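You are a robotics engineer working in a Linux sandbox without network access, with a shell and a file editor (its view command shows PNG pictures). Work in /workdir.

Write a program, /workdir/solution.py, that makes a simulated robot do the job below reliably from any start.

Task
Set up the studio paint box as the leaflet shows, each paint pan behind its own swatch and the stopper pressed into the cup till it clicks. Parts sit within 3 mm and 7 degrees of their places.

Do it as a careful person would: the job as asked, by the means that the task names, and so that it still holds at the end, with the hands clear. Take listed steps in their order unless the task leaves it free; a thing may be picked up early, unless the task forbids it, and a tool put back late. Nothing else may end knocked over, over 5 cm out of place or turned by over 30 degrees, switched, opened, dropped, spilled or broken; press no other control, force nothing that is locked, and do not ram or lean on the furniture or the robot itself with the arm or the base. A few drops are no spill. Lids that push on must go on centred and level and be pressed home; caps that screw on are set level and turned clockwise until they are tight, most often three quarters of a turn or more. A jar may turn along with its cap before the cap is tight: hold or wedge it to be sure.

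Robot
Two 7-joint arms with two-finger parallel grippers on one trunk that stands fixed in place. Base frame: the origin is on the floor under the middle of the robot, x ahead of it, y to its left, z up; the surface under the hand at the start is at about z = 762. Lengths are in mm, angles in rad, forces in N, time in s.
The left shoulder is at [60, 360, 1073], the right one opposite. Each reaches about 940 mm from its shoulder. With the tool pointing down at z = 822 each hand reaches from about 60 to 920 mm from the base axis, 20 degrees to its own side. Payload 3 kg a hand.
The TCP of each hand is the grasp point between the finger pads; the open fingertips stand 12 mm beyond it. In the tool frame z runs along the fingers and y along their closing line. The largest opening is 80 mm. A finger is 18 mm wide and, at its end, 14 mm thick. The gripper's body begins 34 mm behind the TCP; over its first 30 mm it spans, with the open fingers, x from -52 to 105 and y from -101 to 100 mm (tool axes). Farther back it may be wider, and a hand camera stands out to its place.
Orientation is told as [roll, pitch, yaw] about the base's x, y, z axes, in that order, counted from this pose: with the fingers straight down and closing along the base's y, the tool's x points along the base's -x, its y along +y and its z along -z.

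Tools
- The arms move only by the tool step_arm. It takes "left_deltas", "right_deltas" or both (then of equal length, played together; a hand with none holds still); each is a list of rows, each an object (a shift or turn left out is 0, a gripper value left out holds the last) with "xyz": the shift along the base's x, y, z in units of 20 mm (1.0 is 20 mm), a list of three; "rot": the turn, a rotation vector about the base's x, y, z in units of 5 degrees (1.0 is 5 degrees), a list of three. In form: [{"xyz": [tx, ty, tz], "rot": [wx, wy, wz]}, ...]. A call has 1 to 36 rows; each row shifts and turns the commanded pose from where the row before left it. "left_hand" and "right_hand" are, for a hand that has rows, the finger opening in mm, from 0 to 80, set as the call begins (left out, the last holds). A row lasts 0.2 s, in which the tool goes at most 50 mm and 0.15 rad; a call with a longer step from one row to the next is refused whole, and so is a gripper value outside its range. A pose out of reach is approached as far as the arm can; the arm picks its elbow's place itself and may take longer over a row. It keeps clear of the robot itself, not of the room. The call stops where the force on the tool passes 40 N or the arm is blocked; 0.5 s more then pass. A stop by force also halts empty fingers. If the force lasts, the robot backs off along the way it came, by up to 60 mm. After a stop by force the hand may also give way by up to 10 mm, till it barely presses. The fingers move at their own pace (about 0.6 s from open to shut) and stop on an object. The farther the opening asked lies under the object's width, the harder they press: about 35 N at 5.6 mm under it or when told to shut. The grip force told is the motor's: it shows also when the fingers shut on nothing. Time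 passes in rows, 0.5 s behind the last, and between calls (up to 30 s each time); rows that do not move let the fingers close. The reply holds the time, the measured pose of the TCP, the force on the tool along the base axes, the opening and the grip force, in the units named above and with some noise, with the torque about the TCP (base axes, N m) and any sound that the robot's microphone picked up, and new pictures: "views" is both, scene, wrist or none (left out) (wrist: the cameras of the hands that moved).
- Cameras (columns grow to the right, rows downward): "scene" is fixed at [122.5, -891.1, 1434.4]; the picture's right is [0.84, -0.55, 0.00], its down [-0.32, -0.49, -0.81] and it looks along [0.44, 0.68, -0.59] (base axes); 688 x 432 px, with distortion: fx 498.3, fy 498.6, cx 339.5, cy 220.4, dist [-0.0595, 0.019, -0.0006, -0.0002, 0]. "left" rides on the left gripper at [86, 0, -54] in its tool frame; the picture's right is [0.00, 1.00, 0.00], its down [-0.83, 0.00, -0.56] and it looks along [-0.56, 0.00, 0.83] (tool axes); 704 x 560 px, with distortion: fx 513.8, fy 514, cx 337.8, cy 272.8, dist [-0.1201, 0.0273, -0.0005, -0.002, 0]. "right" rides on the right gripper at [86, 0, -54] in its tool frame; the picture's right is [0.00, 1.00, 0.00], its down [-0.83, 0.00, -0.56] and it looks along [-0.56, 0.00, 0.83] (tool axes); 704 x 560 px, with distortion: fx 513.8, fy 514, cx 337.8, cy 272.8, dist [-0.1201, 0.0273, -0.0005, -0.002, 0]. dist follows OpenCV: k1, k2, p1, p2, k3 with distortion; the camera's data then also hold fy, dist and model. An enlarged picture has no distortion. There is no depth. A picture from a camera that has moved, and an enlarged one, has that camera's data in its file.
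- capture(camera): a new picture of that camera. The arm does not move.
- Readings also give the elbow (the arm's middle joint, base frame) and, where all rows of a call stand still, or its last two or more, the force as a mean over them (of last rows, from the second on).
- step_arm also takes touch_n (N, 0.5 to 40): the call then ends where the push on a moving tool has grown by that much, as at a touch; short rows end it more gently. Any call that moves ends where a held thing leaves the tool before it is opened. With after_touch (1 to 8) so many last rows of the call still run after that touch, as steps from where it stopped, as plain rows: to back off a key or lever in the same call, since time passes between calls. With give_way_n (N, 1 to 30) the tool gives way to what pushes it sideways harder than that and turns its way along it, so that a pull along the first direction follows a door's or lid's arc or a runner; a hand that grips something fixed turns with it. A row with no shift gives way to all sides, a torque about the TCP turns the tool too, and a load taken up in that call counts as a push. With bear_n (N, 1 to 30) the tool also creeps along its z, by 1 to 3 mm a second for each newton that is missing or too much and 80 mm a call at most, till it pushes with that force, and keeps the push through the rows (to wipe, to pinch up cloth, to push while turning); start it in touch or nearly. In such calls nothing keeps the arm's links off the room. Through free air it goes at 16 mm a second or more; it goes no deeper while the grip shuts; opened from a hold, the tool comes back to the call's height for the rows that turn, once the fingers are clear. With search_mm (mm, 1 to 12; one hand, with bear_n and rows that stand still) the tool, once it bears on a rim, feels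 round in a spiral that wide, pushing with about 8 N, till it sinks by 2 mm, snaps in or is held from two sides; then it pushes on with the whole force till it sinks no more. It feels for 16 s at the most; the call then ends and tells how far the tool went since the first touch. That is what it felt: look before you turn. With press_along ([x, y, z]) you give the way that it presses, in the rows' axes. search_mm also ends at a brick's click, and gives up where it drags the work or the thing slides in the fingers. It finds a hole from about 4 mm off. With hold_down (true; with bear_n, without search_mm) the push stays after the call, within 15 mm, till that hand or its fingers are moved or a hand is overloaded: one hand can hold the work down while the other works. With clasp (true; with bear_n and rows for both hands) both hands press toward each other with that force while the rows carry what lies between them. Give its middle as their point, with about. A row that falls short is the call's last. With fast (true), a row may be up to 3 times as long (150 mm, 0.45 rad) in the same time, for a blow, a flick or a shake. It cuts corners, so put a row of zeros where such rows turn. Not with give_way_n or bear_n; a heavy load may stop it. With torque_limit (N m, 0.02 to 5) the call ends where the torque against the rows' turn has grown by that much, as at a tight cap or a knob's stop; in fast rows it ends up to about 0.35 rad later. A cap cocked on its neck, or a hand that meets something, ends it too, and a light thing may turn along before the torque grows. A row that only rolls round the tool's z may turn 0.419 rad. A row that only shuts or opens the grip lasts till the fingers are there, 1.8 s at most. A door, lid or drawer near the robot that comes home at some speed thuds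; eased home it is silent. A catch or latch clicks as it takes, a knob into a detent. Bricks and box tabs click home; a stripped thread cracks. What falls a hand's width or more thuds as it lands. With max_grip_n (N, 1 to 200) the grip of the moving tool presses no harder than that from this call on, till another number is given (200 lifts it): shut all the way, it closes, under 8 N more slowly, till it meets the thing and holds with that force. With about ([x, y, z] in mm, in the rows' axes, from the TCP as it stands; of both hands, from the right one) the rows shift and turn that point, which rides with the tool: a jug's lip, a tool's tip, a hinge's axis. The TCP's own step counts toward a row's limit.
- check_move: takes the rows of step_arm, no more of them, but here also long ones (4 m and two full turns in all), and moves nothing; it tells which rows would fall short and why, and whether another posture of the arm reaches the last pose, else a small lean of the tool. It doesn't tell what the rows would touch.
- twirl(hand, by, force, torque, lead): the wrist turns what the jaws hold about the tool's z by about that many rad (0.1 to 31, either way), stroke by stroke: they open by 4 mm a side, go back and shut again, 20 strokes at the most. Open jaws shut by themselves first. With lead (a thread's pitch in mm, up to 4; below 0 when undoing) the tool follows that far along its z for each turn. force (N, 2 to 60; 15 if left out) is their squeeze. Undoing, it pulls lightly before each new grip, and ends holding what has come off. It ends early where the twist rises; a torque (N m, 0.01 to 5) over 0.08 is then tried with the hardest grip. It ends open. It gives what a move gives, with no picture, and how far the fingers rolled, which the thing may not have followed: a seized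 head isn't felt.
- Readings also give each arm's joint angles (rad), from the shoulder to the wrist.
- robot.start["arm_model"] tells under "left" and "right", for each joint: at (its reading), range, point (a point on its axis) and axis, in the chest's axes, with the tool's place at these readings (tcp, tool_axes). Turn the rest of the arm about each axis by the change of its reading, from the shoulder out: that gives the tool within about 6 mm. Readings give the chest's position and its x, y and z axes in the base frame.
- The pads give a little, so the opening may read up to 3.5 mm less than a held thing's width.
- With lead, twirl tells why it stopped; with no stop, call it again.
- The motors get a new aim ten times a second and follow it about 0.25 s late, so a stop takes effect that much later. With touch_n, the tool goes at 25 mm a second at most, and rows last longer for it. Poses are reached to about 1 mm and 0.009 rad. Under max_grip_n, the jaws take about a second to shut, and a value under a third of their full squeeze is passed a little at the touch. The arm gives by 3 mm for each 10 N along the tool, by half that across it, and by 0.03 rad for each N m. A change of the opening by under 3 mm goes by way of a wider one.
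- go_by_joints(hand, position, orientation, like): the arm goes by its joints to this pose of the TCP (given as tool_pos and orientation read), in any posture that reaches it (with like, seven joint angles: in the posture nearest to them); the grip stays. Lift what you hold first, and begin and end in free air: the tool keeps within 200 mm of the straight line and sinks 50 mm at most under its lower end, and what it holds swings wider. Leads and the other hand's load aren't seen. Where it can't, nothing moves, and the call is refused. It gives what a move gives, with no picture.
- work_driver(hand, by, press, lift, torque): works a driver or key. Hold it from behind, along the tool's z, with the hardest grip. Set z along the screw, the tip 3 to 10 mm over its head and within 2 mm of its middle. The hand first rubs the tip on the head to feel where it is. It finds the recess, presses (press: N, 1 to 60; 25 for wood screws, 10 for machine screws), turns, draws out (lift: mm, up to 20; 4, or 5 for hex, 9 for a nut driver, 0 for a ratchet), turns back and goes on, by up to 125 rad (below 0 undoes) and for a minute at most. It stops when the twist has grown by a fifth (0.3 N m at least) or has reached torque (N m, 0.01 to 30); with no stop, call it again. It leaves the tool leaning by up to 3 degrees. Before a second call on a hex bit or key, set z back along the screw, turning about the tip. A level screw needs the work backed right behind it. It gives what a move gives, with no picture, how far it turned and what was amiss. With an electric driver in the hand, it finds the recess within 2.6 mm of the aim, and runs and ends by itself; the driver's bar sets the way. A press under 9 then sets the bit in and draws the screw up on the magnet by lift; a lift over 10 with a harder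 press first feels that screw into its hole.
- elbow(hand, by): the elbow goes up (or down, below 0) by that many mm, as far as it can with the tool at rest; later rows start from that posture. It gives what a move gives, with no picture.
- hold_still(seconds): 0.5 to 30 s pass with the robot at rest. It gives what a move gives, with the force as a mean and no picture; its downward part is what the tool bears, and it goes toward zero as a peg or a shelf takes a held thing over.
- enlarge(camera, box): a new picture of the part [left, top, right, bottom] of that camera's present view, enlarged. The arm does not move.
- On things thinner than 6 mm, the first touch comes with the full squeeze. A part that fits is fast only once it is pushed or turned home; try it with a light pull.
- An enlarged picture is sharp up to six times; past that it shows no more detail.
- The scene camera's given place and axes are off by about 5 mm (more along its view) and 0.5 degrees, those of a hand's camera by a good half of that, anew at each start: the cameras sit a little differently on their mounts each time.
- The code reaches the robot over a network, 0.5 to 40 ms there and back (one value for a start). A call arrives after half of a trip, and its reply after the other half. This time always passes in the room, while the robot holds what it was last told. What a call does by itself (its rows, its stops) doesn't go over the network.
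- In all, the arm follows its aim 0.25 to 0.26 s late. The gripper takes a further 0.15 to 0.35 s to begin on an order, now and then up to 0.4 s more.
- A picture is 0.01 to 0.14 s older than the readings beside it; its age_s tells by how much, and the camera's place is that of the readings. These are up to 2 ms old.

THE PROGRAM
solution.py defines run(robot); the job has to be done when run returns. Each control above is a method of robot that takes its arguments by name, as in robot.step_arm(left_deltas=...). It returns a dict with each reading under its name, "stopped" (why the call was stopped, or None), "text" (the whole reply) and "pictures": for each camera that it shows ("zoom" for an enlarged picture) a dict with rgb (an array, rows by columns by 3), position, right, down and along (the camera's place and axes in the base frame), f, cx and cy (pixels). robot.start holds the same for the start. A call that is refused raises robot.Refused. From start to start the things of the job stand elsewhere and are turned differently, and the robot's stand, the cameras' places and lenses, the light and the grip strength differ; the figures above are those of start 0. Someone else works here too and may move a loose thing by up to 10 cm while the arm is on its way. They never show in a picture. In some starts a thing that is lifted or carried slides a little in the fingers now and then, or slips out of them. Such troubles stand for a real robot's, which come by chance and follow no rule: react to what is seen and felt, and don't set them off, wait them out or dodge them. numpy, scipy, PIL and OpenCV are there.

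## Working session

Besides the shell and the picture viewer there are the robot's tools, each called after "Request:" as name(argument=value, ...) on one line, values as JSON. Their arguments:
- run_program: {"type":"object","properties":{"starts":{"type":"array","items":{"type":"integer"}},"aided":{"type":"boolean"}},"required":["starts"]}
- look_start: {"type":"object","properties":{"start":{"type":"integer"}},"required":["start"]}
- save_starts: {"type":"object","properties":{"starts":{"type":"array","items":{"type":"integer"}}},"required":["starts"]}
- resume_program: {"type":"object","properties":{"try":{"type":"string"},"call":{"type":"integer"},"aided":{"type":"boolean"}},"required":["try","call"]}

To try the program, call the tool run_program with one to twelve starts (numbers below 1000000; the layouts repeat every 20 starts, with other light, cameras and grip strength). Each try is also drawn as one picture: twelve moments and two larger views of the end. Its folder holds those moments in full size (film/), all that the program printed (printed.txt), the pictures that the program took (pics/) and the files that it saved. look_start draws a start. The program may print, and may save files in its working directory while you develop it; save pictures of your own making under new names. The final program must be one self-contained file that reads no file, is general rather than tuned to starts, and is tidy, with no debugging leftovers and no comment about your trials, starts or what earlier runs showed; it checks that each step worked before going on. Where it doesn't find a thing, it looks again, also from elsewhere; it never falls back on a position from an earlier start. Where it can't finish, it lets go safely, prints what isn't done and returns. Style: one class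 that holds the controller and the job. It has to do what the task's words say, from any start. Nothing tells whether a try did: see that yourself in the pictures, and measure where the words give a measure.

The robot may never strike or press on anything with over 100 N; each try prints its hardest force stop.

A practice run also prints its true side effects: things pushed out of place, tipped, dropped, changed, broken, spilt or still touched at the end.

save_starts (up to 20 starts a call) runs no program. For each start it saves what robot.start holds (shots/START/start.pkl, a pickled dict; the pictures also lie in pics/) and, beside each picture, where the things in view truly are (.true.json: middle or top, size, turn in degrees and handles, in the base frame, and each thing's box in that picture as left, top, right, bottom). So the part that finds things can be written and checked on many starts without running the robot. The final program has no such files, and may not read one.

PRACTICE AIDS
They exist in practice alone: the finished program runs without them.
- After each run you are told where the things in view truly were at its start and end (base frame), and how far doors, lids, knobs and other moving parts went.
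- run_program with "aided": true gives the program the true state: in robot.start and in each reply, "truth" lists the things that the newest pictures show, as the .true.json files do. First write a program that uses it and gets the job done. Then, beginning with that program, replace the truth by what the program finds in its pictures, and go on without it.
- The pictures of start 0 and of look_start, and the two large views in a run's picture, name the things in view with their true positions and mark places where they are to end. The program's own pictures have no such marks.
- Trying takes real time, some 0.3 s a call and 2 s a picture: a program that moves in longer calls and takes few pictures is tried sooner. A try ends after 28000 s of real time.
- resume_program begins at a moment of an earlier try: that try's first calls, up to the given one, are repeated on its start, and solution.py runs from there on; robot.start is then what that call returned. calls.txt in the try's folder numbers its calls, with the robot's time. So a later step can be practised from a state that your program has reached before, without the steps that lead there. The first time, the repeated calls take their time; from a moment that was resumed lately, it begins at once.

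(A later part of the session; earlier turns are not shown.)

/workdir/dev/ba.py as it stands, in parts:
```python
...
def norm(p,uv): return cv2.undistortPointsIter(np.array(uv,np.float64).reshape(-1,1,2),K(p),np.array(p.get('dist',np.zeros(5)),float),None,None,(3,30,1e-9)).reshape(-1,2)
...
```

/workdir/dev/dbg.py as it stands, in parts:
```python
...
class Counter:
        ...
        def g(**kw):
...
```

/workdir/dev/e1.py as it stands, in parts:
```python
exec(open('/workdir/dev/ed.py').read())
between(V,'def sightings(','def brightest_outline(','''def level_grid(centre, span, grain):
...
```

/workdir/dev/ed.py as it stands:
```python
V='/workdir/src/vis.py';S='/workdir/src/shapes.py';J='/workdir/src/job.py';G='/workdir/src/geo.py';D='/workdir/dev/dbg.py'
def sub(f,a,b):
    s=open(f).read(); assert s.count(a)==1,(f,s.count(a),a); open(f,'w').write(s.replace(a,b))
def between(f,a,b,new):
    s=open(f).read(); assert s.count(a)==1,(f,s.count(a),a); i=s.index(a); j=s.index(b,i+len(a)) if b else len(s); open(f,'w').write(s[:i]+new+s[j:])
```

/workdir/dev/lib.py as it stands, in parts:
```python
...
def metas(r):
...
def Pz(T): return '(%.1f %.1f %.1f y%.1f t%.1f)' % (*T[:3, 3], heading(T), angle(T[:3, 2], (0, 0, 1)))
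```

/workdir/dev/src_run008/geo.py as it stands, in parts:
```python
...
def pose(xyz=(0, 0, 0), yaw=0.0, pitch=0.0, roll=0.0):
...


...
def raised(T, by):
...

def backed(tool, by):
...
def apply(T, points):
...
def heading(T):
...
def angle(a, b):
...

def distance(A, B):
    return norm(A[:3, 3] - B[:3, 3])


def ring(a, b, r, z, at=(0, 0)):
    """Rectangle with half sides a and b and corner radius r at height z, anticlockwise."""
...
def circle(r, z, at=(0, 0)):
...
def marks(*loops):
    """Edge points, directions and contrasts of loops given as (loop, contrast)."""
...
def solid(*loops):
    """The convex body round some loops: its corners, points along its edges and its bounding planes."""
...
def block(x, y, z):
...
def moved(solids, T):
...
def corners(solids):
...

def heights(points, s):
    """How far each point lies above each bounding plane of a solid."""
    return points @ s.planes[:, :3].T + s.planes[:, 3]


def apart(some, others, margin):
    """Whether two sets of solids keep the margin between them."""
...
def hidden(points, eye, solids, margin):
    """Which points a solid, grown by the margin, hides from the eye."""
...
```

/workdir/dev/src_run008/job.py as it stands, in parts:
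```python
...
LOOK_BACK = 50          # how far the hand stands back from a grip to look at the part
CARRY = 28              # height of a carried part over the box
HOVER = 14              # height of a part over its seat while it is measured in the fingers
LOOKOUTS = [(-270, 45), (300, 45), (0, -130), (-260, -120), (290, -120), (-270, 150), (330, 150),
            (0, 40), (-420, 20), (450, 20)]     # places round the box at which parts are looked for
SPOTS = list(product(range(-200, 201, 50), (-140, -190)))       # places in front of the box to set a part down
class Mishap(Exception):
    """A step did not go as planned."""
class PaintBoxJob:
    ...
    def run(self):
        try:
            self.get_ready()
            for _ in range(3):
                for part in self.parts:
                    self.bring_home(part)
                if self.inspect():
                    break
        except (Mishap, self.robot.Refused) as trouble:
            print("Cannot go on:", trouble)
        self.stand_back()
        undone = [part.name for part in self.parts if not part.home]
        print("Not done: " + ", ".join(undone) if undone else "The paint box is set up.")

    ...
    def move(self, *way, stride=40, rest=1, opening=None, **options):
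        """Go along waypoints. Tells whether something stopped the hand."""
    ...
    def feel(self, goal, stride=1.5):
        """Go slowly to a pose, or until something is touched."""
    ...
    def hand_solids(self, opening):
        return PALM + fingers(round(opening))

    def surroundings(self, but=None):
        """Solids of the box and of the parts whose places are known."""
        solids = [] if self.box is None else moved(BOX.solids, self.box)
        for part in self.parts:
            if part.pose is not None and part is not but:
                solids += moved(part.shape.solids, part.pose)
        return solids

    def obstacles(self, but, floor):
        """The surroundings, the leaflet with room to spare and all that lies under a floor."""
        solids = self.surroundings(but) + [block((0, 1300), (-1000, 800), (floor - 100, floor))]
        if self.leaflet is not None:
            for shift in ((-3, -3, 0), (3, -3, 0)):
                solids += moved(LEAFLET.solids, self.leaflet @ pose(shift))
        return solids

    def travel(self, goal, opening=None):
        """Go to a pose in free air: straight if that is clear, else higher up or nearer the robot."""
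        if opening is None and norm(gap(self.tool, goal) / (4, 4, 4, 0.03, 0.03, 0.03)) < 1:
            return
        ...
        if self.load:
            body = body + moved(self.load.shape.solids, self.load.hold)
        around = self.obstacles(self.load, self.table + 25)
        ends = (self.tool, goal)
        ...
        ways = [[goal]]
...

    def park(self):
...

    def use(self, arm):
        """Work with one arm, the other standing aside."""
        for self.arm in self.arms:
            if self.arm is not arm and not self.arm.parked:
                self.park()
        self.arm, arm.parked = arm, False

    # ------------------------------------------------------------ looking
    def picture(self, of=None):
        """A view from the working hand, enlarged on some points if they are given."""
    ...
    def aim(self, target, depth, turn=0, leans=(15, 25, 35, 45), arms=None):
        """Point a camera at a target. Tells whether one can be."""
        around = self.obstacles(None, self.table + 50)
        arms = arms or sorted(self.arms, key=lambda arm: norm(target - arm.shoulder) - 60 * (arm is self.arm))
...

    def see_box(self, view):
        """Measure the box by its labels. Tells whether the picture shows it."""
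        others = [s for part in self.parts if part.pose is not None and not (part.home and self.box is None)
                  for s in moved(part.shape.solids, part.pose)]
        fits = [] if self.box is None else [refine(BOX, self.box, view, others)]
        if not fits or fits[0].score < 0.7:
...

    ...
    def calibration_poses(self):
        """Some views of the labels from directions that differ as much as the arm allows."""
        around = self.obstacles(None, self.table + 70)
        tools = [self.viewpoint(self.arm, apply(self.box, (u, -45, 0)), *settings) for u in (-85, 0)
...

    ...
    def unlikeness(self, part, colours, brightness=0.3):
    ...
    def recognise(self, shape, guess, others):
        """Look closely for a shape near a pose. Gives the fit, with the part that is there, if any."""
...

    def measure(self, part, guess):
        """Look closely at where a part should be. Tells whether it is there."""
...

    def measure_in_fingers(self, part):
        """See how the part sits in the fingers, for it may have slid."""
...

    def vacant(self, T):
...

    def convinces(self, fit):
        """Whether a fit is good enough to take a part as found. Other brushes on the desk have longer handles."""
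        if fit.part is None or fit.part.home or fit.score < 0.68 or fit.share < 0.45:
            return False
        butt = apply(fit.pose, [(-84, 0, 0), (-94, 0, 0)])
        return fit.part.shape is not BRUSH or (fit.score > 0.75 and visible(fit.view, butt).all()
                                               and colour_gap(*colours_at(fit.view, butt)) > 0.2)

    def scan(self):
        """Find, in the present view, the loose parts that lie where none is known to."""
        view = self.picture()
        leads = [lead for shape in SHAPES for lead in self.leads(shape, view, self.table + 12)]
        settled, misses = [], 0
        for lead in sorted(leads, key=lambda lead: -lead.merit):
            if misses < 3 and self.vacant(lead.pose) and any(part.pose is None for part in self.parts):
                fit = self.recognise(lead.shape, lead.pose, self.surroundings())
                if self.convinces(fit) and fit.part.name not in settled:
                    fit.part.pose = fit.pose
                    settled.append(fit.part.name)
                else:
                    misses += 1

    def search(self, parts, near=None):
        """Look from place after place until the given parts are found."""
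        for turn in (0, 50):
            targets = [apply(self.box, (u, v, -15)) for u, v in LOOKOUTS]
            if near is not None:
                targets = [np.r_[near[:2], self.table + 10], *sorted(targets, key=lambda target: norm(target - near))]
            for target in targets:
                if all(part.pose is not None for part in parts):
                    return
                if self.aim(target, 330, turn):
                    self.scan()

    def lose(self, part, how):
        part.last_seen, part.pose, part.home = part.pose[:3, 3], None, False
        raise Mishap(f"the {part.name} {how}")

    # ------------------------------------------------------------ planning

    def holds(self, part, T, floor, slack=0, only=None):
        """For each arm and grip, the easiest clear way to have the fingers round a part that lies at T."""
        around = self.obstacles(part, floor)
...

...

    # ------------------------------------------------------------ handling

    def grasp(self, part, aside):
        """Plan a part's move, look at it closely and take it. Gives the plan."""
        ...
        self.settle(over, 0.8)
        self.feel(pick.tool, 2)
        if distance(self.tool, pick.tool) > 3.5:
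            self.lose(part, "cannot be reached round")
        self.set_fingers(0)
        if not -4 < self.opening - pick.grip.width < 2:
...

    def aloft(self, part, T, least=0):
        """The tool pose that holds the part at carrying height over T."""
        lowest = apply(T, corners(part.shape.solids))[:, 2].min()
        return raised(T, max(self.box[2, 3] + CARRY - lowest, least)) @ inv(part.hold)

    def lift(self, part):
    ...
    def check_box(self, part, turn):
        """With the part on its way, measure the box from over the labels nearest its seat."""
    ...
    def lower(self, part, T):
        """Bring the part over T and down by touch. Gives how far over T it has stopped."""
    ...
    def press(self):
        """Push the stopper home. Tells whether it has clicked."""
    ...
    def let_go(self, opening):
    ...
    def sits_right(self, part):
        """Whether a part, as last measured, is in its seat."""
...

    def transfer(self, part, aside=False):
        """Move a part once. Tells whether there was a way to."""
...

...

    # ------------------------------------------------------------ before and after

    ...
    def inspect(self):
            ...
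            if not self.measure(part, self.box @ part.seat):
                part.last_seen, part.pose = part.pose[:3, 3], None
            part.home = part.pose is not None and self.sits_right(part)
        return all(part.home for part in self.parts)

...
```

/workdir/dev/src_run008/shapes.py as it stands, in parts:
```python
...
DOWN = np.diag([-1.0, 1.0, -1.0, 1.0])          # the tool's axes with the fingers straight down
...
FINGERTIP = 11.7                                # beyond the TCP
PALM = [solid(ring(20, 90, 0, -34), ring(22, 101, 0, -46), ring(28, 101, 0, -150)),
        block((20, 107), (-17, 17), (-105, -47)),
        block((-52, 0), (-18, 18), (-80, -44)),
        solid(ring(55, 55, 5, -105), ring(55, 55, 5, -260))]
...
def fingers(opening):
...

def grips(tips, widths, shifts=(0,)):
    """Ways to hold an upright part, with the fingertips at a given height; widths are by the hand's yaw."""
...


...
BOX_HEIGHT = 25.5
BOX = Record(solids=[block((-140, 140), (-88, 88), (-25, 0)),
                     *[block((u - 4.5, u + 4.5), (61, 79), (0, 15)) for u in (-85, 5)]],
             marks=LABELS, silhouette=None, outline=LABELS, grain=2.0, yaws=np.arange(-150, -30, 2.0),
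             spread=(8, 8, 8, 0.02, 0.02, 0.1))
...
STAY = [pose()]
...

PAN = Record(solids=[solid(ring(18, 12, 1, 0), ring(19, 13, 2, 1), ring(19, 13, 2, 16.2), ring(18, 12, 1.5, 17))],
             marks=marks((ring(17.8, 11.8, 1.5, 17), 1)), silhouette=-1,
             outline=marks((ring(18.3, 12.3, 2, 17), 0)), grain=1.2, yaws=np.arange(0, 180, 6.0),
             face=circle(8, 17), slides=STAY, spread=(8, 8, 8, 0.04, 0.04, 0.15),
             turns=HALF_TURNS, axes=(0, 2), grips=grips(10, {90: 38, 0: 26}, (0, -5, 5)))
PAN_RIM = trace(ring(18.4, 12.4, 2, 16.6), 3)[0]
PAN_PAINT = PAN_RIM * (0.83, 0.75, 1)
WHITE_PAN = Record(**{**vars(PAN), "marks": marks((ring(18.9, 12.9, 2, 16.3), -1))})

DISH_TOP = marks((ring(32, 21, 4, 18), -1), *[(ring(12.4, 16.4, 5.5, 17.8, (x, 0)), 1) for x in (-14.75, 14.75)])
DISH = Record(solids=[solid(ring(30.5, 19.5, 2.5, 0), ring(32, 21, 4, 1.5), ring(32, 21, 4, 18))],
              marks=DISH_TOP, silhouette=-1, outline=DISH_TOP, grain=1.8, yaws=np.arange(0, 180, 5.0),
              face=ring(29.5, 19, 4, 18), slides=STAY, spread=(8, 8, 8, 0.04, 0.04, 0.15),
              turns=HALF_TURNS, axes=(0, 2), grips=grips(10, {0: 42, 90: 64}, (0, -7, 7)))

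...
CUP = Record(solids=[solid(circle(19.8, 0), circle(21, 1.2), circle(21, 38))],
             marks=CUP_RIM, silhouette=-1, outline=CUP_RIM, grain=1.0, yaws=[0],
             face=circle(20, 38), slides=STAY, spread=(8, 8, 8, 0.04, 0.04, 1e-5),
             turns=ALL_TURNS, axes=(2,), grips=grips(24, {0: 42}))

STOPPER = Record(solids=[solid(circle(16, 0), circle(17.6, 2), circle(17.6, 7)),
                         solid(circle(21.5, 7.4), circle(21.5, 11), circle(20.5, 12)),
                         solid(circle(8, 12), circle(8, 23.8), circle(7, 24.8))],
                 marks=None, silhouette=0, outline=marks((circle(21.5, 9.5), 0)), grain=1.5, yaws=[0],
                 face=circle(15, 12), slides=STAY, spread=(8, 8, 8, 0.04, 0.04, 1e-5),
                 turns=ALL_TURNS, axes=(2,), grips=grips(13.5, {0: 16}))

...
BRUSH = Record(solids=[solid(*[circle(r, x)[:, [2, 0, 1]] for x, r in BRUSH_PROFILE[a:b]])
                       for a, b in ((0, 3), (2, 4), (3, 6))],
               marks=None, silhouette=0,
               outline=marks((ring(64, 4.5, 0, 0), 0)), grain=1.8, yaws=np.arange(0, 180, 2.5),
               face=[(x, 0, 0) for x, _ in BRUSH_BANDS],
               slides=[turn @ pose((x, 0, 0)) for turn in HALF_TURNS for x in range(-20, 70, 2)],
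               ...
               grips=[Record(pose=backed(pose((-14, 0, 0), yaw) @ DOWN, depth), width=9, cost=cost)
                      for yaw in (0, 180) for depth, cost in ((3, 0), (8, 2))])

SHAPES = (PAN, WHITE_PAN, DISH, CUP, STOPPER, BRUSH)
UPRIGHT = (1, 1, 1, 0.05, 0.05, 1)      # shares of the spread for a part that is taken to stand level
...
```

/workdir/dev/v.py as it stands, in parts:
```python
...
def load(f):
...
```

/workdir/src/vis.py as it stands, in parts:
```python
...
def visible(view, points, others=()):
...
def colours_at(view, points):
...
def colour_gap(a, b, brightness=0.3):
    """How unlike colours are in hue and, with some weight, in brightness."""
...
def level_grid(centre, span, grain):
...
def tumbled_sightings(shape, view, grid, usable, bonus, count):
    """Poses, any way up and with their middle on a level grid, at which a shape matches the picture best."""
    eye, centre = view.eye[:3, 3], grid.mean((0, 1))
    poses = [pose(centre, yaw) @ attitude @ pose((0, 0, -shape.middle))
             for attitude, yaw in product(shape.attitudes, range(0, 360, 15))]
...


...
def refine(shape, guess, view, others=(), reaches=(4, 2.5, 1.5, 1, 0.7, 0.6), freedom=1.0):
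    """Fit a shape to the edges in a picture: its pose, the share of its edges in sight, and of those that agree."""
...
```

View /workdir/dev/out/a.png

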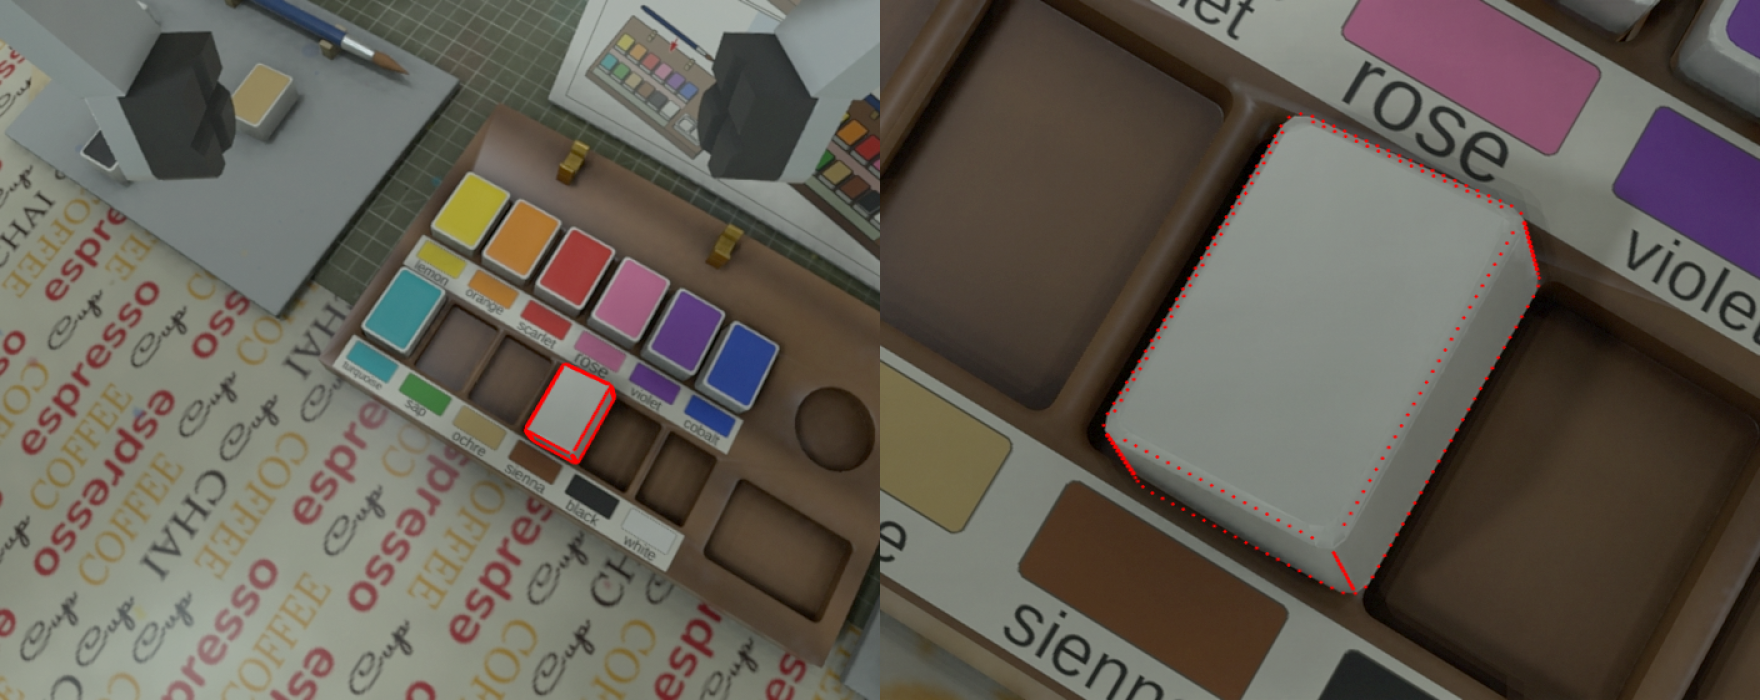

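```bash
cd /workdir/runs; sed -n 470,478p 008_start5/calls.txt | cut -c1-400; grep -h "in fingers" 008_start{2,4,5,7,13}/printed.txt | awk '{for(i=1;i<=NF;i++) if($i ~ /^n[0-9]+$/ && $i!="n1") print}' | cut -c1-170 | head -30; grep -h -E "see DISH dish" 008_start{3,14,13}/printed.txt | cut -c1-120
```

```text
470 771.3 s enlarge
471 773.2 s step_arm
472 774.0 s step_arm
473 776.0 s step_arm
474 777.0 s step_arm
475 778.3 s step_arm
476 780.0 s step_arm
477 783.0 s step_arm
478 783.0 s capture
[147 t224 r453]   in fingers fit (626.3 -107.3 785.9 y-178.6 t0.6) s0.99 v0.61 n5 moved [ 0.5 -0.1 -0.5] slid [-0.   0.5  4.5] [-0.  -0.5 -0.2] w 36.9
[295 t446 r782]   in fingers fit (565.5 -170.9 791.0 y-178.7 t1.4) s0.92 v0.71 n17 moved [ 0.7 -4.8  3.4] slid [0.5 0.5 0.6] [-0.2 -1.4 -0.2] w 36.9
[314 t481 r835]   in fingers fit (560.1 -227.7 789.9 y91.2 t0.2) s0.76 v0.87 n19 moved [-0.2  4.  -2.4] slid [-0.9  0.2  0.1] [ 0.1 -0.   0.1] w 41.6
[333 t511 r890]   in fingers fit (628.6 -228.3 792.8 y61.2 t0.1) s0.80 v0.75 n19 moved [0.2 0.5 0. ] slid [-0.5  0.2  0.2] [ 0.  -0.1 -0. ] w 40.4
[192 t275 r577]   in fingers fit (659.0 -122.1 791.9 y-1.3 t0.8) s0.86 v0.85 n19 moved [-0.1 -0.8  1.3] slid [ 0.6  0.1 -1.2] [ 0.4 -0.3 -0. ] w 37.3
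[202 t286 r605]   in fingers fit (658.4 -121.5 791.7 y-1.7 t0.3) s0.87 v0.85 n19 moved [ 0.2  0.  -0.1] slid [ 0.  0. -0.] [ 0.  0. -0.] w 37.3
[315 t451 r842]   in fingers fit (654.4 -274.5 790.3 y-0.7 t2.7) s0.89 v0.69 n19 moved [-0.2  3.2 -1.5] slid [-1.   0.2  1.2] [-0.3  2.7 -0.8] w 37.2
[337 t482 r890]   in fingers fit (648.3 -334.0 793.8 y88.9 t3.3) s0.67 v0.73 n19 moved [-0.3 -8.6  1.1] slid [ 1.6  0.1 -1.3] [ 0.2 -3.4 -0.2] w 42.0
[355 t510 r942]   in fingers fit (718.9 -338.0 793.4 y43.5 t1.5) s0.84 v0.90 n19 moved [-8.7 -8.  -2.1] slid [1.3 0.1 1.3] [-0.1 -0.3 -0. ] w 41.2
[375 t540 r985]   in fingers fit (714.5 -338.9 824.2 y43.5 t3.7) s0.87 v0.36 n19 moved [-0.6 -0.3  1.8] slid [ 1.7  0.2 -1.7] [ 0.2 -2.2 -0.1] w 15.2
[417 t621 r1108]   in fingers fit (770.6 -203.6 813.6 y-91.5 t5.1) s0.99 v0.48 n2 moved [ 0.  -3.3 -0.4] slid [ 3.3 -0.   0.5] [-0.   0.7 -0. ] w 7.7
[268 t436 r765]   in fingers fit (564.4 -31.6 770.1 y179.1 t3.3) s0.99 v0.85 n2 moved [ 0.1 -0.  -3.2] slid [0.8 0.1 3.3] [ 0.  -3.6  0.2] w 37.1
[398 t646 r1041]   in fingers fit (699.6 -280.6 790.2 y89.1 t0.7) s0.69 v0.88 n19 moved [-0.2  3.4 -1.6] slid [-0.8  0.2  1.3] [-0.   0.8 -0.1] w 41.9
[409 t660 r1069]   in fingers fit (699.7 -281.6 791.5 y89.4 t1.4) s0.74 v0.88 n19 moved [-0.1 -7.9  3.5] slid [-0.   0.  -0.1] [ 0.  -1.  -0.1] w 41.9
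[425 t688 r1112]   in fingers fit (766.4 -284.3 791.6 y43.9 t0.5) s0.88 v0.96 n19 moved [-0.8 -0.7  0.1] slid [ 0.5  0.2 -0.7] [ 0.3 -0.4  0. ] w 41.8
[301 t465 r849]   in fingers fit (520.0 -3.5 773.6 y-179.1 t1.5) s0.87 v0.70 n19 moved [-0.4  3.2  2.7] slid [ 0.7 -0.3  1. ] [ 0.1 -1.4  0.1] w 37.3
[338 t521 r934]   in fingers fit (666.5 -299.9 791.0 y90.9 t0.4) s0.67 v0.87 n19 moved [ 0.2 -0.1 -0.5] slid [ 0.2 -0.2  0.3] [-0.1  0.3  0.2] w 41.7
[355 t551 r981]   in fingers fit (734.4 -296.7 792.4 y46.5 t0.5) s0.80 v0.87 n19 moved [0.9 0.8 0.5] slid [-1.  -0.1 -0.2] [-0.3 -0.1  0. ] w 41.1
[184 t264 r536]   in fingers fit (622.5 -174.2 791.8 y0.3 t0.3) s0.89 v0.84 n19 moved [ 0.7 -0.1  0.5] slid [ 0.2 -0.4 -0.6] [-0.1 -0.6 -0.1] w 37.1
[292 t436 r792]   in fingers fit (616.9 -388.3 791.3 y89.8 t0.7) s0.68 v0.93 n19 moved [ 0.2 -0.   0.3] slid [ 0.1 -0.4 -0.3] [-0.7 -0.3  0.2] w 41.9
[309 t464 r834]   in fingers fit (686.2 -389.5 793.7 y44.9 t0.3) s0.84 v0.84 n19 moved [-4.3 -4.7  0.7] slid [ 0.7 -0.4 -1.3] [-0.2 -0.2 -0. ] w 41.3
[327 t492 r876]   in fingers fit (685.3 -389.1 818.8 y45.0 t1.2) s0.90 v0.37 n2 moved [ 0.1 -0.4 -3.2] slid [ 0.6 -0.4  3.2] [-0.  -1.1 -0. ] w 14.5
[55 t82 r215]   see DISH dish (842.8 -558.8 761.4 y86.2 t0.0) s0.88/0.88 v1.00 [ 8.  -2.  -9.2] [(0.06, 'dish')]
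[57 t82 r196]   see DISH dish (838.8 -555.5 765.5 y158.0 t6.3) s0.57/0.93 v1.00 [ 3.6 -2.2 -6.4] [(0.04, 'dish')]
[53 t83 r202]   see DISH dish (702.9 -505.8 769.6 y89.8 t0.1) s0.99/0.98 v1.00 [ 0.9  0.7 -2.8] [(0.06, 'dish')]
[281 t419 r764]   see DISH dish (702.4 -505.4 769.7 y89.9 t0.1) s0.83/0.83 v1.00 [-0.5  0.4  0. ] [(0.06, 'dish')]
[283 t423 r769]   see DISH dish (702.4 -505.3 769.2 y89.9 t0.1) s0.91/0.92 v1.00 [-0.   0.2 -0.5] [(0.08, 'dish')]
[297 t446 r805]   see DISH dish (616.8 -388.8 777.3 y89.8 t0.2) s0.90/0.89 v0.91 [-0.1 -0.3  0. ] [(0.08, 'dish')]
[354 t530 r936]   see DISH dish (616.7 -388.7 777.6 y-90.3 t0.1) s0.95/0.95 v0.91 [-0.4 -0.1 -0.2] [(0.04, 'dish')]
```

```bash
cd /workdir; cat > dev/e2.py <<'EOF'
exec(open('/workdir/dev/ed.py').read())
# ---- geometry
sub(G,'''def distance(A, B):''','''def tilt(T):
    return angle(T[:3, 2], (0, 0, 1))


def distance(A, B):''')
sub(G,'''def heights(points, s):''','''def lowest(solids, T):
    return apply(T, corners(solids))[:, 2].min()


def heights(points, s):''')
between(G,'def grips(',None,'''def grip(height, yaw, pitch, width, cost, shift=0, depth=0):
    """A way to hold a part: the fingertips go some depth past a height over its base, shifted along the pads."""
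    tool = pose((0, 0, height), yaw) @ pose((shift, 0, 0), pitch=pitch) @ DOWN
    return Record(pose=backed(tool, FINGERTIP - depth), width=width, cost=cost)


def top_grips(height, widths, shifts=(0,)):
    """Grips on an upright part; its widths are given by the hand's yaw."""
    return [grip(height + 9 * abs(np.sin(np.radians(pitch))), yaw, pitch, width, (abs(pitch) + abs(shift)) / 4, shift)
            for (yaw, width), pitch, shift in product(widths.items(), (0, -15, 15), shifts)]


def spare_grips(height, widths, depths):
    """Grips from all round, for a part that has fallen over or lies far out."""
    return [grip(height, yaw, pitch, width, 1 + k, depth=depth)
            for (yaw, width), pitch, (k, depth) in product(widths.items(), range(-165, 181, 15), enumerate(depths))]
''')
# ---- shapes
s=open(S).read()
s=s.replace("grips=grips(10, {90: 38, 0: 26}, (0, -5, 5)))","grips=top_grips(10, {90: 38, 0: 26}, (0, -5, 5)),\n             spare_grips=spare_grips(8.5, {90: 38, 0: 26}, (-2, -5)))")
s=s.replace("grips=grips(10, {0: 42, 90: 64}, (0, -7, 7)))","grips=top_grips(10, {0: 42, 90: 64}, (0, -7, 7)),\n              spare_grips=spare_grips(9, {0: 42, 90: 64}, (-2, -5)))")
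s=s.replace("grips=grips(24, {0: 42}))","grips=top_grips(24, {0: 42}), spare_grips=spare_grips(19, {0: 42}, (6,)))")
s=s.replace("grips=grips(13.5, {0: 16}))","grips=top_grips(13.5, {0: 16}),\n                 spare_grips=spare_grips(9.5, {0: 43}, (5,)) + spare_grips(19.5, {0: 16}, (4,)))")
s=s.replace("for yaw in (0, 180) for depth, cost in ((3, 0), (8, 2))])","for yaw in (0, 180) for depth, cost in ((3, 0), (8, 2))], spare_grips=[])")
s=s.replace("solid(ring(18, 12, 1, 0), ring(19, 13, 2, 1),","solid(ring(17.4, 11.4, 1, 0), ring(19, 13, 2, 1.4),")
s=s.replace('''SHAPES = (PAN''','''

def tumbled(shape, creases, attitudes):
    """A shape as it is looked for when it may lie any way up, with the creases of its underside."""
    columns = zip(*[edges for edges in (shape.marks, marks(*[(loop, 0) for loop in creases])) if edges])
    inner = np.vstack([0.6 * s.points + 0.4 * s.points.mean(0) for s in shape.solids])
    return Record(solids=shape.solids, marks=[np.concatenate(column) for column in columns], inner=inner,
                  silhouette=shape.silhouette, spread=(8, 8, 8, 0.2, 0.2, 0.2), attitudes=attitudes,
                  middle=(0, 0, corners(shape.solids)[:, 2].mean()))


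ROLLS = [pose(roll=roll) for roll in range(0, 181, 15)]
TUMBLES = ROLLS + [pose(pitch=pitch, roll=roll) for pitch in range(15, 180, 15) for roll in (0, 90)]
PAN.tumbled = tumbled(PAN, [ring(18.8, 12.8, 2, 1.2)], TUMBLES)
WHITE_PAN.tumbled = tumbled(WHITE_PAN, [ring(18.8, 12.8, 2, 1.2)], TUMBLES)
DISH.tumbled = tumbled(DISH, [ring(31.8, 20.8, 4, 1.3)], TUMBLES)
CUP.tumbled = tumbled(CUP, [circle(20.8, 1)], ROLLS)
STOPPER.tumbled = tumbled(STOPPER, [circle(17.4, 1.8)], ROLLS)
BRUSH.tumbled = None

SHAPES = (PAN''')
s=s.replace('''PAN_PAINT = PAN_RIM * (0.83, 0.75, 1)
''','''PAN_PAINT = PAN_RIM * (0.83, 0.75, 1)
PAINT_LAYER = [block((-17.8, 17.8), (-11.8, 11.8), (16.9, 17))]
''')
open(S,'w').write(s)
sub(V,"attitude @ pose((0, 0, -shape.middle))","attitude @ inv(pose(shape.middle))")
# ---- job
sub(J,'''    def use(self, arm):
        """Work with one arm, the other standing aside."""
        for self.arm in self.arms:
            if self.arm is not arm and not self.arm.parked:
                self.park()
''','''    def use(self, arm):
        """Work with one arm, the other standing aside."""
        for other in self.arms:
            if other is not arm and not other.parked:
                self.arm = other
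                self.park()
''')
between(J,'    def surroundings(self','    def obstacles(','''    def known_parts(self, *but):
        """Solids of the parts whose places are known."""
        return [s for part in self.parts if part.pose is not None and all(part is not other for other in but)
                for s in moved(part.shape.solids, part.pose)]

    def surroundings(self, *but):
        return self.known_parts(*but) + ([] if self.box is None else moved(BOX.solids, self.box))

''')
sub(J,'''    def obstacles(self, but, floor):''','''    def obstacles(self, floor, *but):''')
sub(J,'solids = self.surroundings(but) + [block','solids = self.surroundings(*but) + [block')
sub(J,'self.obstacles(self.load, self.table + 25)','self.obstacles(self.table + 25, self.load)')
sub(J,'self.obstacles(None, self.table + 50)','self.obstacles(self.table + 50)')
sub(J,'self.obstacles(None, self.table + 70)','self.obstacles(self.table + 70)')
sub(J,'''        others = [s for part in self.parts if part.pose is not None and not (part.home and self.box is None)
                  for s in moved(part.shape.solids, part.pose)]
''','''        others = self.known_parts()
''')
between(J,'    def measure(self, part, guess):','    def measure_in_fingers(','''    def rests(self, shape, T):
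        """Whether a pose is at a height at which a part can lie: on the table, a tray, the box or a pan."""
        u, v, _ = apply(inv(self.box), T[:3, 3])
        highest = BOX_HEIGHT + 16 if abs(u) < 165 and abs(v) < 110 else 30
        return -5 < lowest(shape.solids, T) - self.table < highest

    def off_colour(self, part, T, view, others):
        """How far the colours within a part's outline are from those that it would show at some pose."""
        inner = apply(T, part.shape.tumbled.inner)
        colours, shown = colours_at(view, inner), visible(view, inner, others)
        gaps = self.unlikeness(part, colours)
        if part.shape is PAN:
            painted = hidden(inner, view.eye[:3, 3], moved(PAINT_LAYER, T), 0)
            gaps = np.where(painted, gaps, colour_gap(colours, self.arm.white))
        return gaps[shown].mean() if shown.any() else 1.0

    def fit_tumbled(self, part, view, centre, span, guesses=()):
        """The best fit, round some point, of a part that may lie any way up; None if there is no good one."""
        shape, others = part.shape.tumbled, self.surroundings(part)
        grid = level_grid(centre, span + 35, 1.5)
        usable = visible(view, grid.reshape(-1, 3), self.known_parts(part)).reshape(grid.shape[:2])
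        colours = colours_at(view, grid)
        unlike = self.unlikeness(part, colours)
        if part.shape is PAN:
            unlike = np.minimum(unlike, colour_gap(colours, self.arm.white))
        bonus = -cv2.blur(np.where(usable, unlike, 1.0), (9, 9)) - (abs(grid - centre).max(2) > span)
        fits = [refine(shape, guess, view, others)
                for guess in [*guesses, *tumbled_sightings(shape, view, grid, usable, bonus, 30)]]
        for fit in fits:
            fit.merit = fit.score - self.off_colour(part, fit.pose, view, others)
        return max((fit for fit in fits if fit.merit > 0.45 and fit.share > 0.25 and self.rests(shape, fit.pose)),
                   key=lambda fit: fit.merit, default=None)

    def measure_tumbled(self, part, guess):
        view = self.picture(apply(guess, corners(part.shape.solids)))
        fit = self.fit_tumbled(part, view, apply(guess, part.shape.tumbled.middle), 10, [guess])
        if fit:
            part.pose = fit.pose
        return fit is not None

    def measure(self, part, guess):
        """Look closely at where a part should be. Tells whether it is there."""
        if part.shape.tumbled and tilt(guess) > 15:
            return self.measure_tumbled(part, guess)
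        fit = self.recognise(part.shape, guess, self.surroundings(part))
        if fit.part is part:
            part.pose = fit.pose
        return fit.part is part

''')
between(J,'    def convinces(','    def search(','''    def convinces(self, fit):
        """Whether a fit is good enough to take a part as found. Other brushes on the desk have longer handles."""
        part = fit.part
        if part is None or part.home or fit.share < 0.45 or not self.rests(part.shape, fit.pose):
            return False
        if part.pose is not None and (fit.score < 0.85 or part.shape is WHITE_PAN):
            return False
        butt = apply(fit.pose, [(-84, 0, 0), (-94, 0, 0)])
        return fit.score > 0.75 and (part.shape is not BRUSH or (
            visible(fit.view, butt).all() and colour_gap(*colours_at(fit.view, butt)) > 0.2))

    def scan(self, view):
        """Find, in a wide view, the upright loose parts that lie where none is known to."""
        leads = [lead for shape in SHAPES for lead in self.leads(shape, view, self.table + 12)]
        settled, misses = [], 0
        for lead in sorted(leads, key=lambda lead: -lead.merit):
            if misses < 3 and self.vacant(lead.pose) and any(part.pose is None for part in self.parts):
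                fit = self.recognise(lead.shape, lead.pose, self.surroundings())
                if self.convinces(fit) and fit.part.name not in settled:
                    fit.part.pose = fit.pose
                    settled.append(fit.part.name)
                else:
                    misses += 1

    def rummage(self, part, view, target):
        """Look through the middle of a wide view, square by square, for a lost part that may have fallen over."""
        squares = [np.r_[target[:2] + shift, self.box[2, 3] + 4] for shift in product((0, -100, 100), repeat=2)]
        for centre in sorted(squares, key=lambda centre: norm(centre - part.last_seen)):
            fit = self.fit_tumbled(part, view, centre, 52)
            if fit and self.measure_tumbled(part, fit.pose):
                return

''')
between(J,'    def search(','    def lose(','''    def search(self, parts, near=None):
        """Look from place after place until the given parts are found."""
        targets = [apply(self.box, (u, v, -15)) for u, v in LOOKOUTS]
        if near is not None:
            targets = [np.r_[near[:2], self.table + 10], *sorted(targets, key=lambda target: norm(target - near))]
        looks = [(target, turn) for turn in (0, 50) for target in targets]
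        for target, turn in looks if near is None else [(targets[0], 0), (targets[0], 70), *looks[1:]]:
            if all(part.pose is not None for part in parts):
                return
            if self.aim(target, 330, turn):
                view = self.picture()
                self.scan(view)
                for part in parts:
                    if part.pose is None and part.last_seen is not None and part.shape.tumbled:
                        self.rummage(part, view, target)

    def forget(self, part):
        part.last_seen, part.pose, part.home = part.pose[:3, 3], None, False

''')
sub(J,'''        part.last_seen, part.pose, part.home = part.pose[:3, 3], None, False
        raise Mishap(f"the {part.name} {how}")''','''        self.forget(part)
        raise Mishap(f"the {part.name} {how}")''')
between(J,'    def holds(','    # ------------------------------------------------------------ handling','''    def holds(self, part, T, floor, ways, ignoring=()):
        """For some pairs of arm and grip, the easiest clear way to have the fingers round a part that lies at T."""
        around, found = self.obstacles(floor, part, *ignoring), []
        turns = np.array(part.shape.turns)
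        for arm, grip in ways:
            tools = T @ turns @ grip.pose
            above = (tools[:, 2, :3] @ corners(self.hand_solids(grip.width)).T).min(1) + tools[:, 2, 3] > floor
            strains = {k: self.strain(arm, tools[k]) for k in np.flatnonzero(above & (tools[:, 2, 2] < -0.6))}
            for cost, k, play in sorted((strain + (6 - play) / 2, k, play)
                                        for k, strain in strains.items() if strain < np.inf for play in (6, 4, 2.5)):
                opening = min(grip.width + 2 * play, 80)
                if all(apart(moved(self.hand_solids(opening), backed(tools[k], by)), around, 0.7)
                       for by in (0, 15, 30, LOOK_BACK)):
                    found.append(Record(arm=arm, grip=grip, turn=turns[k], tool=tools[k], opening=opening,
                                        cost=cost + grip.cost))
                    break
        return sorted(found, key=lambda hold: hold.cost)

    def carry(self, part, holds, T, floor):
        """The easiest way, if any, to have the part at T with the same arm and grip as one of some holds."""
        ends = self.holds(part, T, floor, [(hold.arm, hold.grip) for hold in holds])
        return min((Record(pick=hold, put=end, cost=hold.cost + end.cost, spot=None)
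                    for hold in holds for end in ends if end.arm is hold.arm and end.grip is hold.grip),
                   key=lambda carry: carry.cost, default=None)

    def free_spots(self, part, lean):
        """Poses on the table with room round them, the part leaning by some angle; those on its way come first."""
        around, seat = self.surroundings(part), self.box @ part.seat
        places = sorted((pose(apply(self.box, (u, v, -BOX_HEIGHT))) for u, v in SPOTS),
                        key=lambda place: distance(place, part.pose) + distance(place, seat))
        attitudes = [pose(**{axis: side * lean}) for axis in ("roll", "pitch") for side in (-1, 1)] if lean else STAY
        for place, yaw, attitude in product(places, (0, 60, -60), attitudes):
            spot = place @ pose(yaw=heading(seat) + yaw) @ attitude
            spot = raised(spot, self.table - lowest(part.shape.solids, spot))
            if apart(moved(part.shape.solids, spot), around, 20):
                yield spot

    def relay(self, part, picks, puts=None):
        """How to set a part down on a free spot: upright and in reach of some puts, or else nearer upright."""
        present = 15 * round(tilt(part.pose) / 15) if part.shape.tumbled else 0
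        for lean in range(max(present - 90, 0), present + 1, 15):
            plans = []
            for spot in self.free_spots(part, lean):
                plan = self.carry(part, picks, spot, self.table - 1)
                onward = self.carry(part, puts, spot, self.table - 1) if plan and puts and not lean else plan
                if onward:
                    plan.spot = spot
                    plan.cost += onward.cost + distance(spot, part.pose) / 200
                    plans.append(plan)
                if len(plans) == 10:
                    break
            if plans:
                return min(plans, key=lambda plan: plan.cost)
        return None

    def plan(self, part, aside=False, ignoring=()):
        """How to move a part: to its seat if one grip does it, else to a spot where it is gripped anew."""
        shape, lying = part.shape, part.pose
        if tilt(lying) < 3:
            lying = pose(lying[:3, 3], heading(lying))
        floor = min(lowest(shape.solids, lying), self.table + 10) - 1
        seat = raised(self.box @ part.seat, 3 if shape is BRUSH else 0.5)
        puts = self.holds(part, seat, self.table, product(self.arms, shape.grips))[:4]
        for grips in ([shape.grips] if tilt(lying) < 30 else []) + [shape.grips + shape.spare_grips]:
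            picks = self.holds(part, lying, floor, product(self.arms, grips), ignoring)
            plans = [None if aside else self.carry(part, picks, seat, self.table)]
            if picks and puts and (plans[0] is None or plans[0].cost > 12):
                plans.append(self.relay(part, picks, None if aside else puts))
            if any(plans):
                return min(filter(None, plans), key=lambda plan: plan.cost)
        return None

''')
sub(J,'''        self.feel(pick.tool, 2)
        if distance(self.tool, pick.tool) > 3.5:
            self.lose(part, "cannot be reached round")
''','''        touched = self.feel(pick.tool, 2)
        if distance(self.tool, pick.tool) > 3.5:
            self.lose(part, "cannot be reached round")
        push = max(self.reply[self.arm.name + "_contact_force"][2], 0)
        if touched or push > 1.5:
            self.move(raised(self.tool, 1 + YIELD * push), rest=0)
''')
sub(J,'''HOVER = 14 ''','''YIELD = 0.3             # how far the arm gives for each newton
HOVER = 14 ''')
sub(J,'''        lowest = apply(T, corners(part.shape.solids))[:, 2].min()
        return raised(T, max(self.box[2, 3] + CARRY - lowest, least)) @ inv(part.hold)''','''        return raised(T, max(self.box[2, 3] + CARRY - lowest(part.shape.solids, T), least)) @ inv(part.hold)''')
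between(J,'    def transfer(','    # ------------------------------------------------------------ before and after','''    def set_down(self, part, plan):
        """Put the part on a spot. One that is let go leaning falls onto its next side and has to be found again."""
        spot = plan.spot @ plan.put.turn
        self.travel(self.aloft(part, spot, 20))
        self.feel(raised(spot @ inv(part.hold), 10), 5)
        self.feel(raised(spot @ inv(part.hold), -6))
        self.let_go(min(plan.put.opening, part.width + 9))
        if tilt(plan.spot) > 1 or not self.measure(part, part.pose):
            self.forget(part)

    def seat(self, part, plan):
        """Put the part in its seat and see that it sits right."""
        self.sounds = ""
        for _ in range(3):
            self.check_box(part, plan.put.turn)
            if self.lower(part, self.box @ part.seat @ plan.put.turn) < (7 if part.shape is STOPPER else 4):
                break
            self.lift(part)
        else:
            raise Mishap(f"the {part.name} does not go into its seat")
        fast = part.shape is not STOPPER or self.press()
        self.let_go(min(plan.put.opening, part.width + 9))
        if not self.measure(part, part.pose):
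            self.lose(part, "is not where it was let go")
        part.home = fast and self.sits_right(part)

    def transfer(self, part, aside=False):
        """Move a part once. Tells whether there was a way to."""
        plan = self.grasp(part, aside)
        if plan:
            self.lift(part)
            (self.seat if plan.spot is None else self.set_down)(part, plan)
        return plan is not None

    def clear_round(self, part):
        """Move aside a loose neighbour that keeps the hand from a part. Tells whether there was one."""
        loose = [other for other in self.parts if other is not part and other.pose is not None and not other.home]
        loose = sorted(loose, key=lambda other: distance(other.pose, part.pose))[:3]
        return any(self.plan(part, ignoring=group) and any(self.transfer(other, aside=True) for other in group)
                   for group in [[other] for other in loose] + [loose])

    def make_safe(self):
        """Set down what the hand holds and draw the hand back."""
        part = self.load
        if part:
            self.lift(part)
            held = Record(arm=self.arm, grip=Record(pose=inv(part.hold), width=part.width, cost=0), cost=0)
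            plan = self.relay(part, [held])
            if plan:
                self.set_down(part, plan)
            else:
                self.feel(raised(self.tool, self.table - 3 - lowest(part.shape.solids, part.pose)), 2)
                self.let_go(min(part.width + 9, 80))
                self.forget(part)
        room = lowest(self.hand_solids(self.opening), self.tool) - self.table
        if room < 75:
            self.move(raised(self.tool, 75 - room), stride=15)

    def bring_home(self, part):
        for _ in range(12):
            try:
                self.make_safe()
                if part.pose is None:
                    self.search([part], part.last_seen)
                if part.pose is None:
                    break
                if not (self.transfer(part) or self.clear_round(part)):
                    self.lose(part, "cannot be gripped where it lies")
            except Mishap as trouble:
                print("Trying again:", trouble)
            if part.home:
                return
        raise Mishap(f"the {part.name} cannot be put in its place")

''')
sub(J,'''                for part in self.parts:
                    self.bring_home(part)
''','''                for part in self.parts:
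                    if not part.home:
                        self.bring_home(part)
''')
sub(J,'''                part.last_seen, part.pose = part.pose[:3, 3], None
''','''                self.forget(part)
''')
sub(J,'''        return PALM + fingers(round(opening))''','''        return PALM + fingers(round(opening))''')
EOF
python3 dev/e2.py; cat > dev/t22.py <<'EOF'
from lib import *
class R:
    Refused=Exception
    start=pickle.load(open('/workdir/shots/3/start.pkl','rb'))
def jobat(r,n):
    j=PaintBoxJob(R); m=metas(r)[n]; j.box=m['box']; j.table=j.box[2,3]-BOX_HEIGHT
    for p in j.parts:
        p.pose=m['parts'][p.name]; p.home=p.pose is not None and distance(p.pose,j.box@p.seat)<3
    j.arm=[a for a in j.arms if a.name==m['arm']][0]; j.arm.white=m['white']
    return j
def show(j,part,**k):
    t=time.time(); p=j.plan(part,**k)
    print(part.name,Pz(part.pose),None if p is None else '%s w%d open %d/%d cost %.1f pick %s put %s %s' % (p.pick.arm.name, p.pick.grip.width, p.pick.opening, p.put.opening, p.cost, Pz(p.pick.tool @ DOWN), Pz(p.put.tool @ DOWN), 'RELAY '+Pz(p.spot) if p.spot is not None else ''), '%.1fs' % (time.time() - t)); return p
if __name__=='__main__':
    for r,n in (('8.3',301),('8.14',356),('8.5',449)):
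        n=max(k for k in metas(r) if k<=n); j=jobat(r,n)
        for p in j.parts:
            if not p.home: show(j,p)
    j=jobat('8.16',234); g=j.parts[7]
    for T in (pose((512.7,-123.3,799.3),1.6,160.6),pose((420,-100,776.7),20,0,180),pose((420,-100,772.7),20,0,90),pose((420,-100,778.7),20,90,0),pose((512.7,-123.3,779.3),1.6,-20)):
        g.pose=T; show(j,g)
    for k,Ts in ((12,[pose((420,-100,777.7),20,0,180),pose((420,-100,780.7),20,0,90)]),(13,[pose((420,-100,797.7),20,0,180),pose((420,-100,780.7),20,0,90)]),(14,[pose((420,-100,782.7),20,0,136),pose((420,-100,784.5),20,0,180)])):
        for T in Ts: j.parts[k].pose=T; g.pose=None; show(j,j.parts[k])
        j.parts[k].pose=None
EOF
cd dev; python3 t22.py
```

```text
white pan (589.7 -226.2 789.2 y-180.0 t1.1) right w38 open 50/50 cost 0.6 pick (589.7 -226.2 810.9 y90.0 t0.0) put (589.1 -227.5 796.9 y90.0 t1.1)  0.5s
dish (842.8 -558.8 761.4 y86.2 t0.0) right w64 open 76/76 cost 15.7 pick (839.8 -558.6 785.1 y-3.8 t15.0) put (492.4 -338.6 782.3 y0.0 t15.0) RELAY (495.4 -338.6 758.6 y-90.0 t0.0) 2.6s
cup (702.0 -482.6 769.2 y-0.0 t0.1) right w42 open 54/54 cost 1.0 pick (702.0 -482.6 804.9 y30.0 t0.0) put (652.8 -286.5 812.1 y45.0 t1.1)  0.3s
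stopper (714.5 -558.9 767.5 y0.0 t0.0) right w16 open 28/28 cost 1.2 pick (714.5 -558.9 792.7 y30.0 t0.0) put (652.4 -286.5 832.2 y45.0 t1.1)  0.3s
brush (735.5 90.4 780.8 y-90.1 t0.0) left w9 open 21/21 cost 4.1 pick (735.5 104.4 783.8 y-90.1 t0.0) put (704.5 -134.4 800.9 y-90.0 t9.1)  0.2s
white pan (663.6 -239.4 791.1 y-2.3 t0.7) right w38 open 50/50 cost 0.9 pick (663.6 -239.4 812.8 y87.7 t0.0) put (664.4 -239.4 799.2 y87.7 t0.1)  0.3s
dish (838.8 -555.5 765.5 y158.0 t6.3) right w42 open 54/54 cost 12.5 pick (838.6 -554.3 789.3 y-21.4 t9.5) put (657.9 -301.2 801.1 y87.7 t15.0)  3.1s
cup (752.0 -483.1 769.4 y0.0 t0.0) right w42 open 54/54 cost 1.6 pick (752.0 -483.1 805.1 y30.0 t0.0) put (725.9 -300.9 813.3 y42.7 t0.1)  0.3s
stopper (752.5 -551.4 767.6 y-0.0 t0.0) right w16 open 28/28 cost 1.7 pick (752.5 -551.4 792.8 y30.0 t0.0) put (725.9 -300.9 833.4 y42.7 t0.1)  0.4s
brush (786.2 90.3 781.2 y-90.2 t0.0) left w9 open 21/21 cost 14.7 pick (786.2 104.3 789.2 y-90.2 t0.0) put (578.6 -32.8 772.6 y-92.3 t0.0) RELAY (578.1 -46.8 764.6 y-92.3 t0.0) 5.6s
stopper (768.0 -285.2 821.8 y43.9 t0.2) right w16 open 28/28 cost 1.9 pick (768.0 -285.2 847.0 y43.9 t0.0) put (767.4 -283.8 833.0 y43.9 t0.1)  0.2s
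brush (835.9 90.0 781.0 y-90.2 t0.0) left w9 open 21/21 cost 17.2 pick (834.3 104.0 788.8 y-90.2 t12.0) put (564.2 -17.9 772.3 y-91.1 t0.0) RELAY (564.0 -31.9 764.3 y-91.1 t0.0) 3.3s
green pan (512.7 -123.3 799.3 y-178.4 t160.6) None 0.1s
green pan (420.0 -100.0 776.7 y20.0 t180.0) None 0.2s
green pan (420.0 -100.0 772.7 y20.0 t90.0) None 0.2s
green pan (420.0 -100.0 778.7 y26.6 t90.0) None 0.2s
green pan (512.7 -123.3 779.3 y1.6 t20.0) right w26 open 38/38 cost 6.8 pick (510.0 -123.4 801.4 y1.6 t20.0) put (416.9 -95.1 781.4 y121.3 t0.0) RELAY (419.5 -99.4 759.7 y-58.7 t0.0) 3.7s
dish (420.0 -100.0 777.7 y20.0 t180.0) None 0.2s
dish (420.0 -100.0 780.7 y20.0 t90.0) None 0.2s
cup (420.0 -100.0 797.7 y20.0 t180.0) None 0.4s
cup (420.0 -100.0 780.7 y20.0 t90.0) None 0.3s
stopper (420.0 -100.0 782.7 y20.0 t136.0) None 0.3s
stopper (420.0 -100.0 784.5 y20.0 t180.0) None 0.4sTraceback (most recent call last):
  File "/workdir/dev/e2.py", line 13, in <module>
    between(G,'def grips(',None,'''def grip(height, yaw, pitch, width, cost, shift=0, depth=0):
    ~~~~~~~^^^^^^^^^^^^^^^^^^^^^^^^^^^^^^^^^^^^^^^^^^^^^^^^^^^^^^^^^^^^^^^^^^^^^^^^^^^^^^^^^^^^
        """A way to hold a part: the fingertips go some depth past a height over its base, shifted along the pads."""
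        ^^^^^^^^^^^^^^^^^^^^^^^^^^^^^^^^^^^^^^^^^^^^^^^^^^^^^^^^^^^^^^^^^^^^^^^^^^^^^^^^^^^^^^^^^^^^^^^^^^^^^^^^^^^^^
    ...<13 lines>...
                for (yaw, width), pitch, (k, depth) in product(widths.items(), range(-165, 181, 15), enumerate(depths))]
                ^^^^^^^^^^^^^^^^^^^^^^^^^^^^^^^^^^^^^^^^^^^^^^^^^^^^^^^^^^^^^^^^^^^^^^^^^^^^^^^^^^^^^^^^^^^^^^^^^^^^^^^^
    ''')
    ^^^^
  File "<string>", line 5, in between
AssertionError: ('/workdir/src/geo.py', 0, 'def grips(')
```

```bash
cd /workdir; sed -n 156,163p runs/008_start3/printed.txt | cut -c1-200; sed -n 177,182p runs/008_start14/printed.txt | cut -c1-200; git diff --stat 2>/dev/null; grep -n "def tilt\|def lowest" src/geo.py
```

```text
[294 t419 r799]   box left True fit (635.3 -188.5 784.1 y-90.0 t1.1) s1.00 v0.49 n1 moved [-0.   0.5 -0.3]
[297 t422 r804]   in fingers fit (589.8 -226.4 788.0 y-179.8 t1.3) s0.98 v0.69 n5 moved [ 0.1 -0.4  3. ] slid [-0.2  0.1  1. ] [-0.3 -0.4 -0.1] w 37.2
[299 t426 r809]   lowered white pan short 0.9 [ 0.4 -0.4] True [-0.4, -0.8, 0.9]
[302 t430 r814]   see WHITE_PAN white pan (589.8 -227.8 776.1 y179.5 t0.8) s0.99/0.99 v0.81 [-0.   0.1  0. ] [(0.05, 'white'), (0.46, 'beige')]
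[302 t430 r814]   SEAT white pan True [0.3 0.4 0.9]
[302 t430 r814] == dish
[302 t430 r815]   plan dish None 0.1s
[302 t430 r824]   plan stopper right w16 open 28/28 cost 3.6 pick (714.5 -558.9 792.7 y30.0 t0.0) put (495.4 -388.6 783.9 y45.0 t0.0) RELAY 9.5s
[354 t540 r884]   lowered white pan short 1.3 [-0.5  0.1] True [-0.2, -0.4, 0.4]
[357 t544 r889]   see WHITE_PAN white pan (664.4 -239.3 778.4 y-2.9 t0.1) s0.99/1.00 v0.81 [ 0.5 -0.  -0.4] [(0.05, 'white'), (0.42, 'beige')]
[357 t544 r889]   SEAT white pan True [-0.1 -0.   0.9]
[357 t544 r889] == dish
[357 t544 r889]   plan dish None 0.3s
[357 t544 r905]   plan stopper right w16 open 28/28 cost 4.1 pick (752.5 -551.4 792.8 y30.0 t0.0) put (564.0 -396.5 785.2 y42.7 t0.0) RELAY 15.8s
67:def tilt(T):
132:def lowest(solids, T):
```

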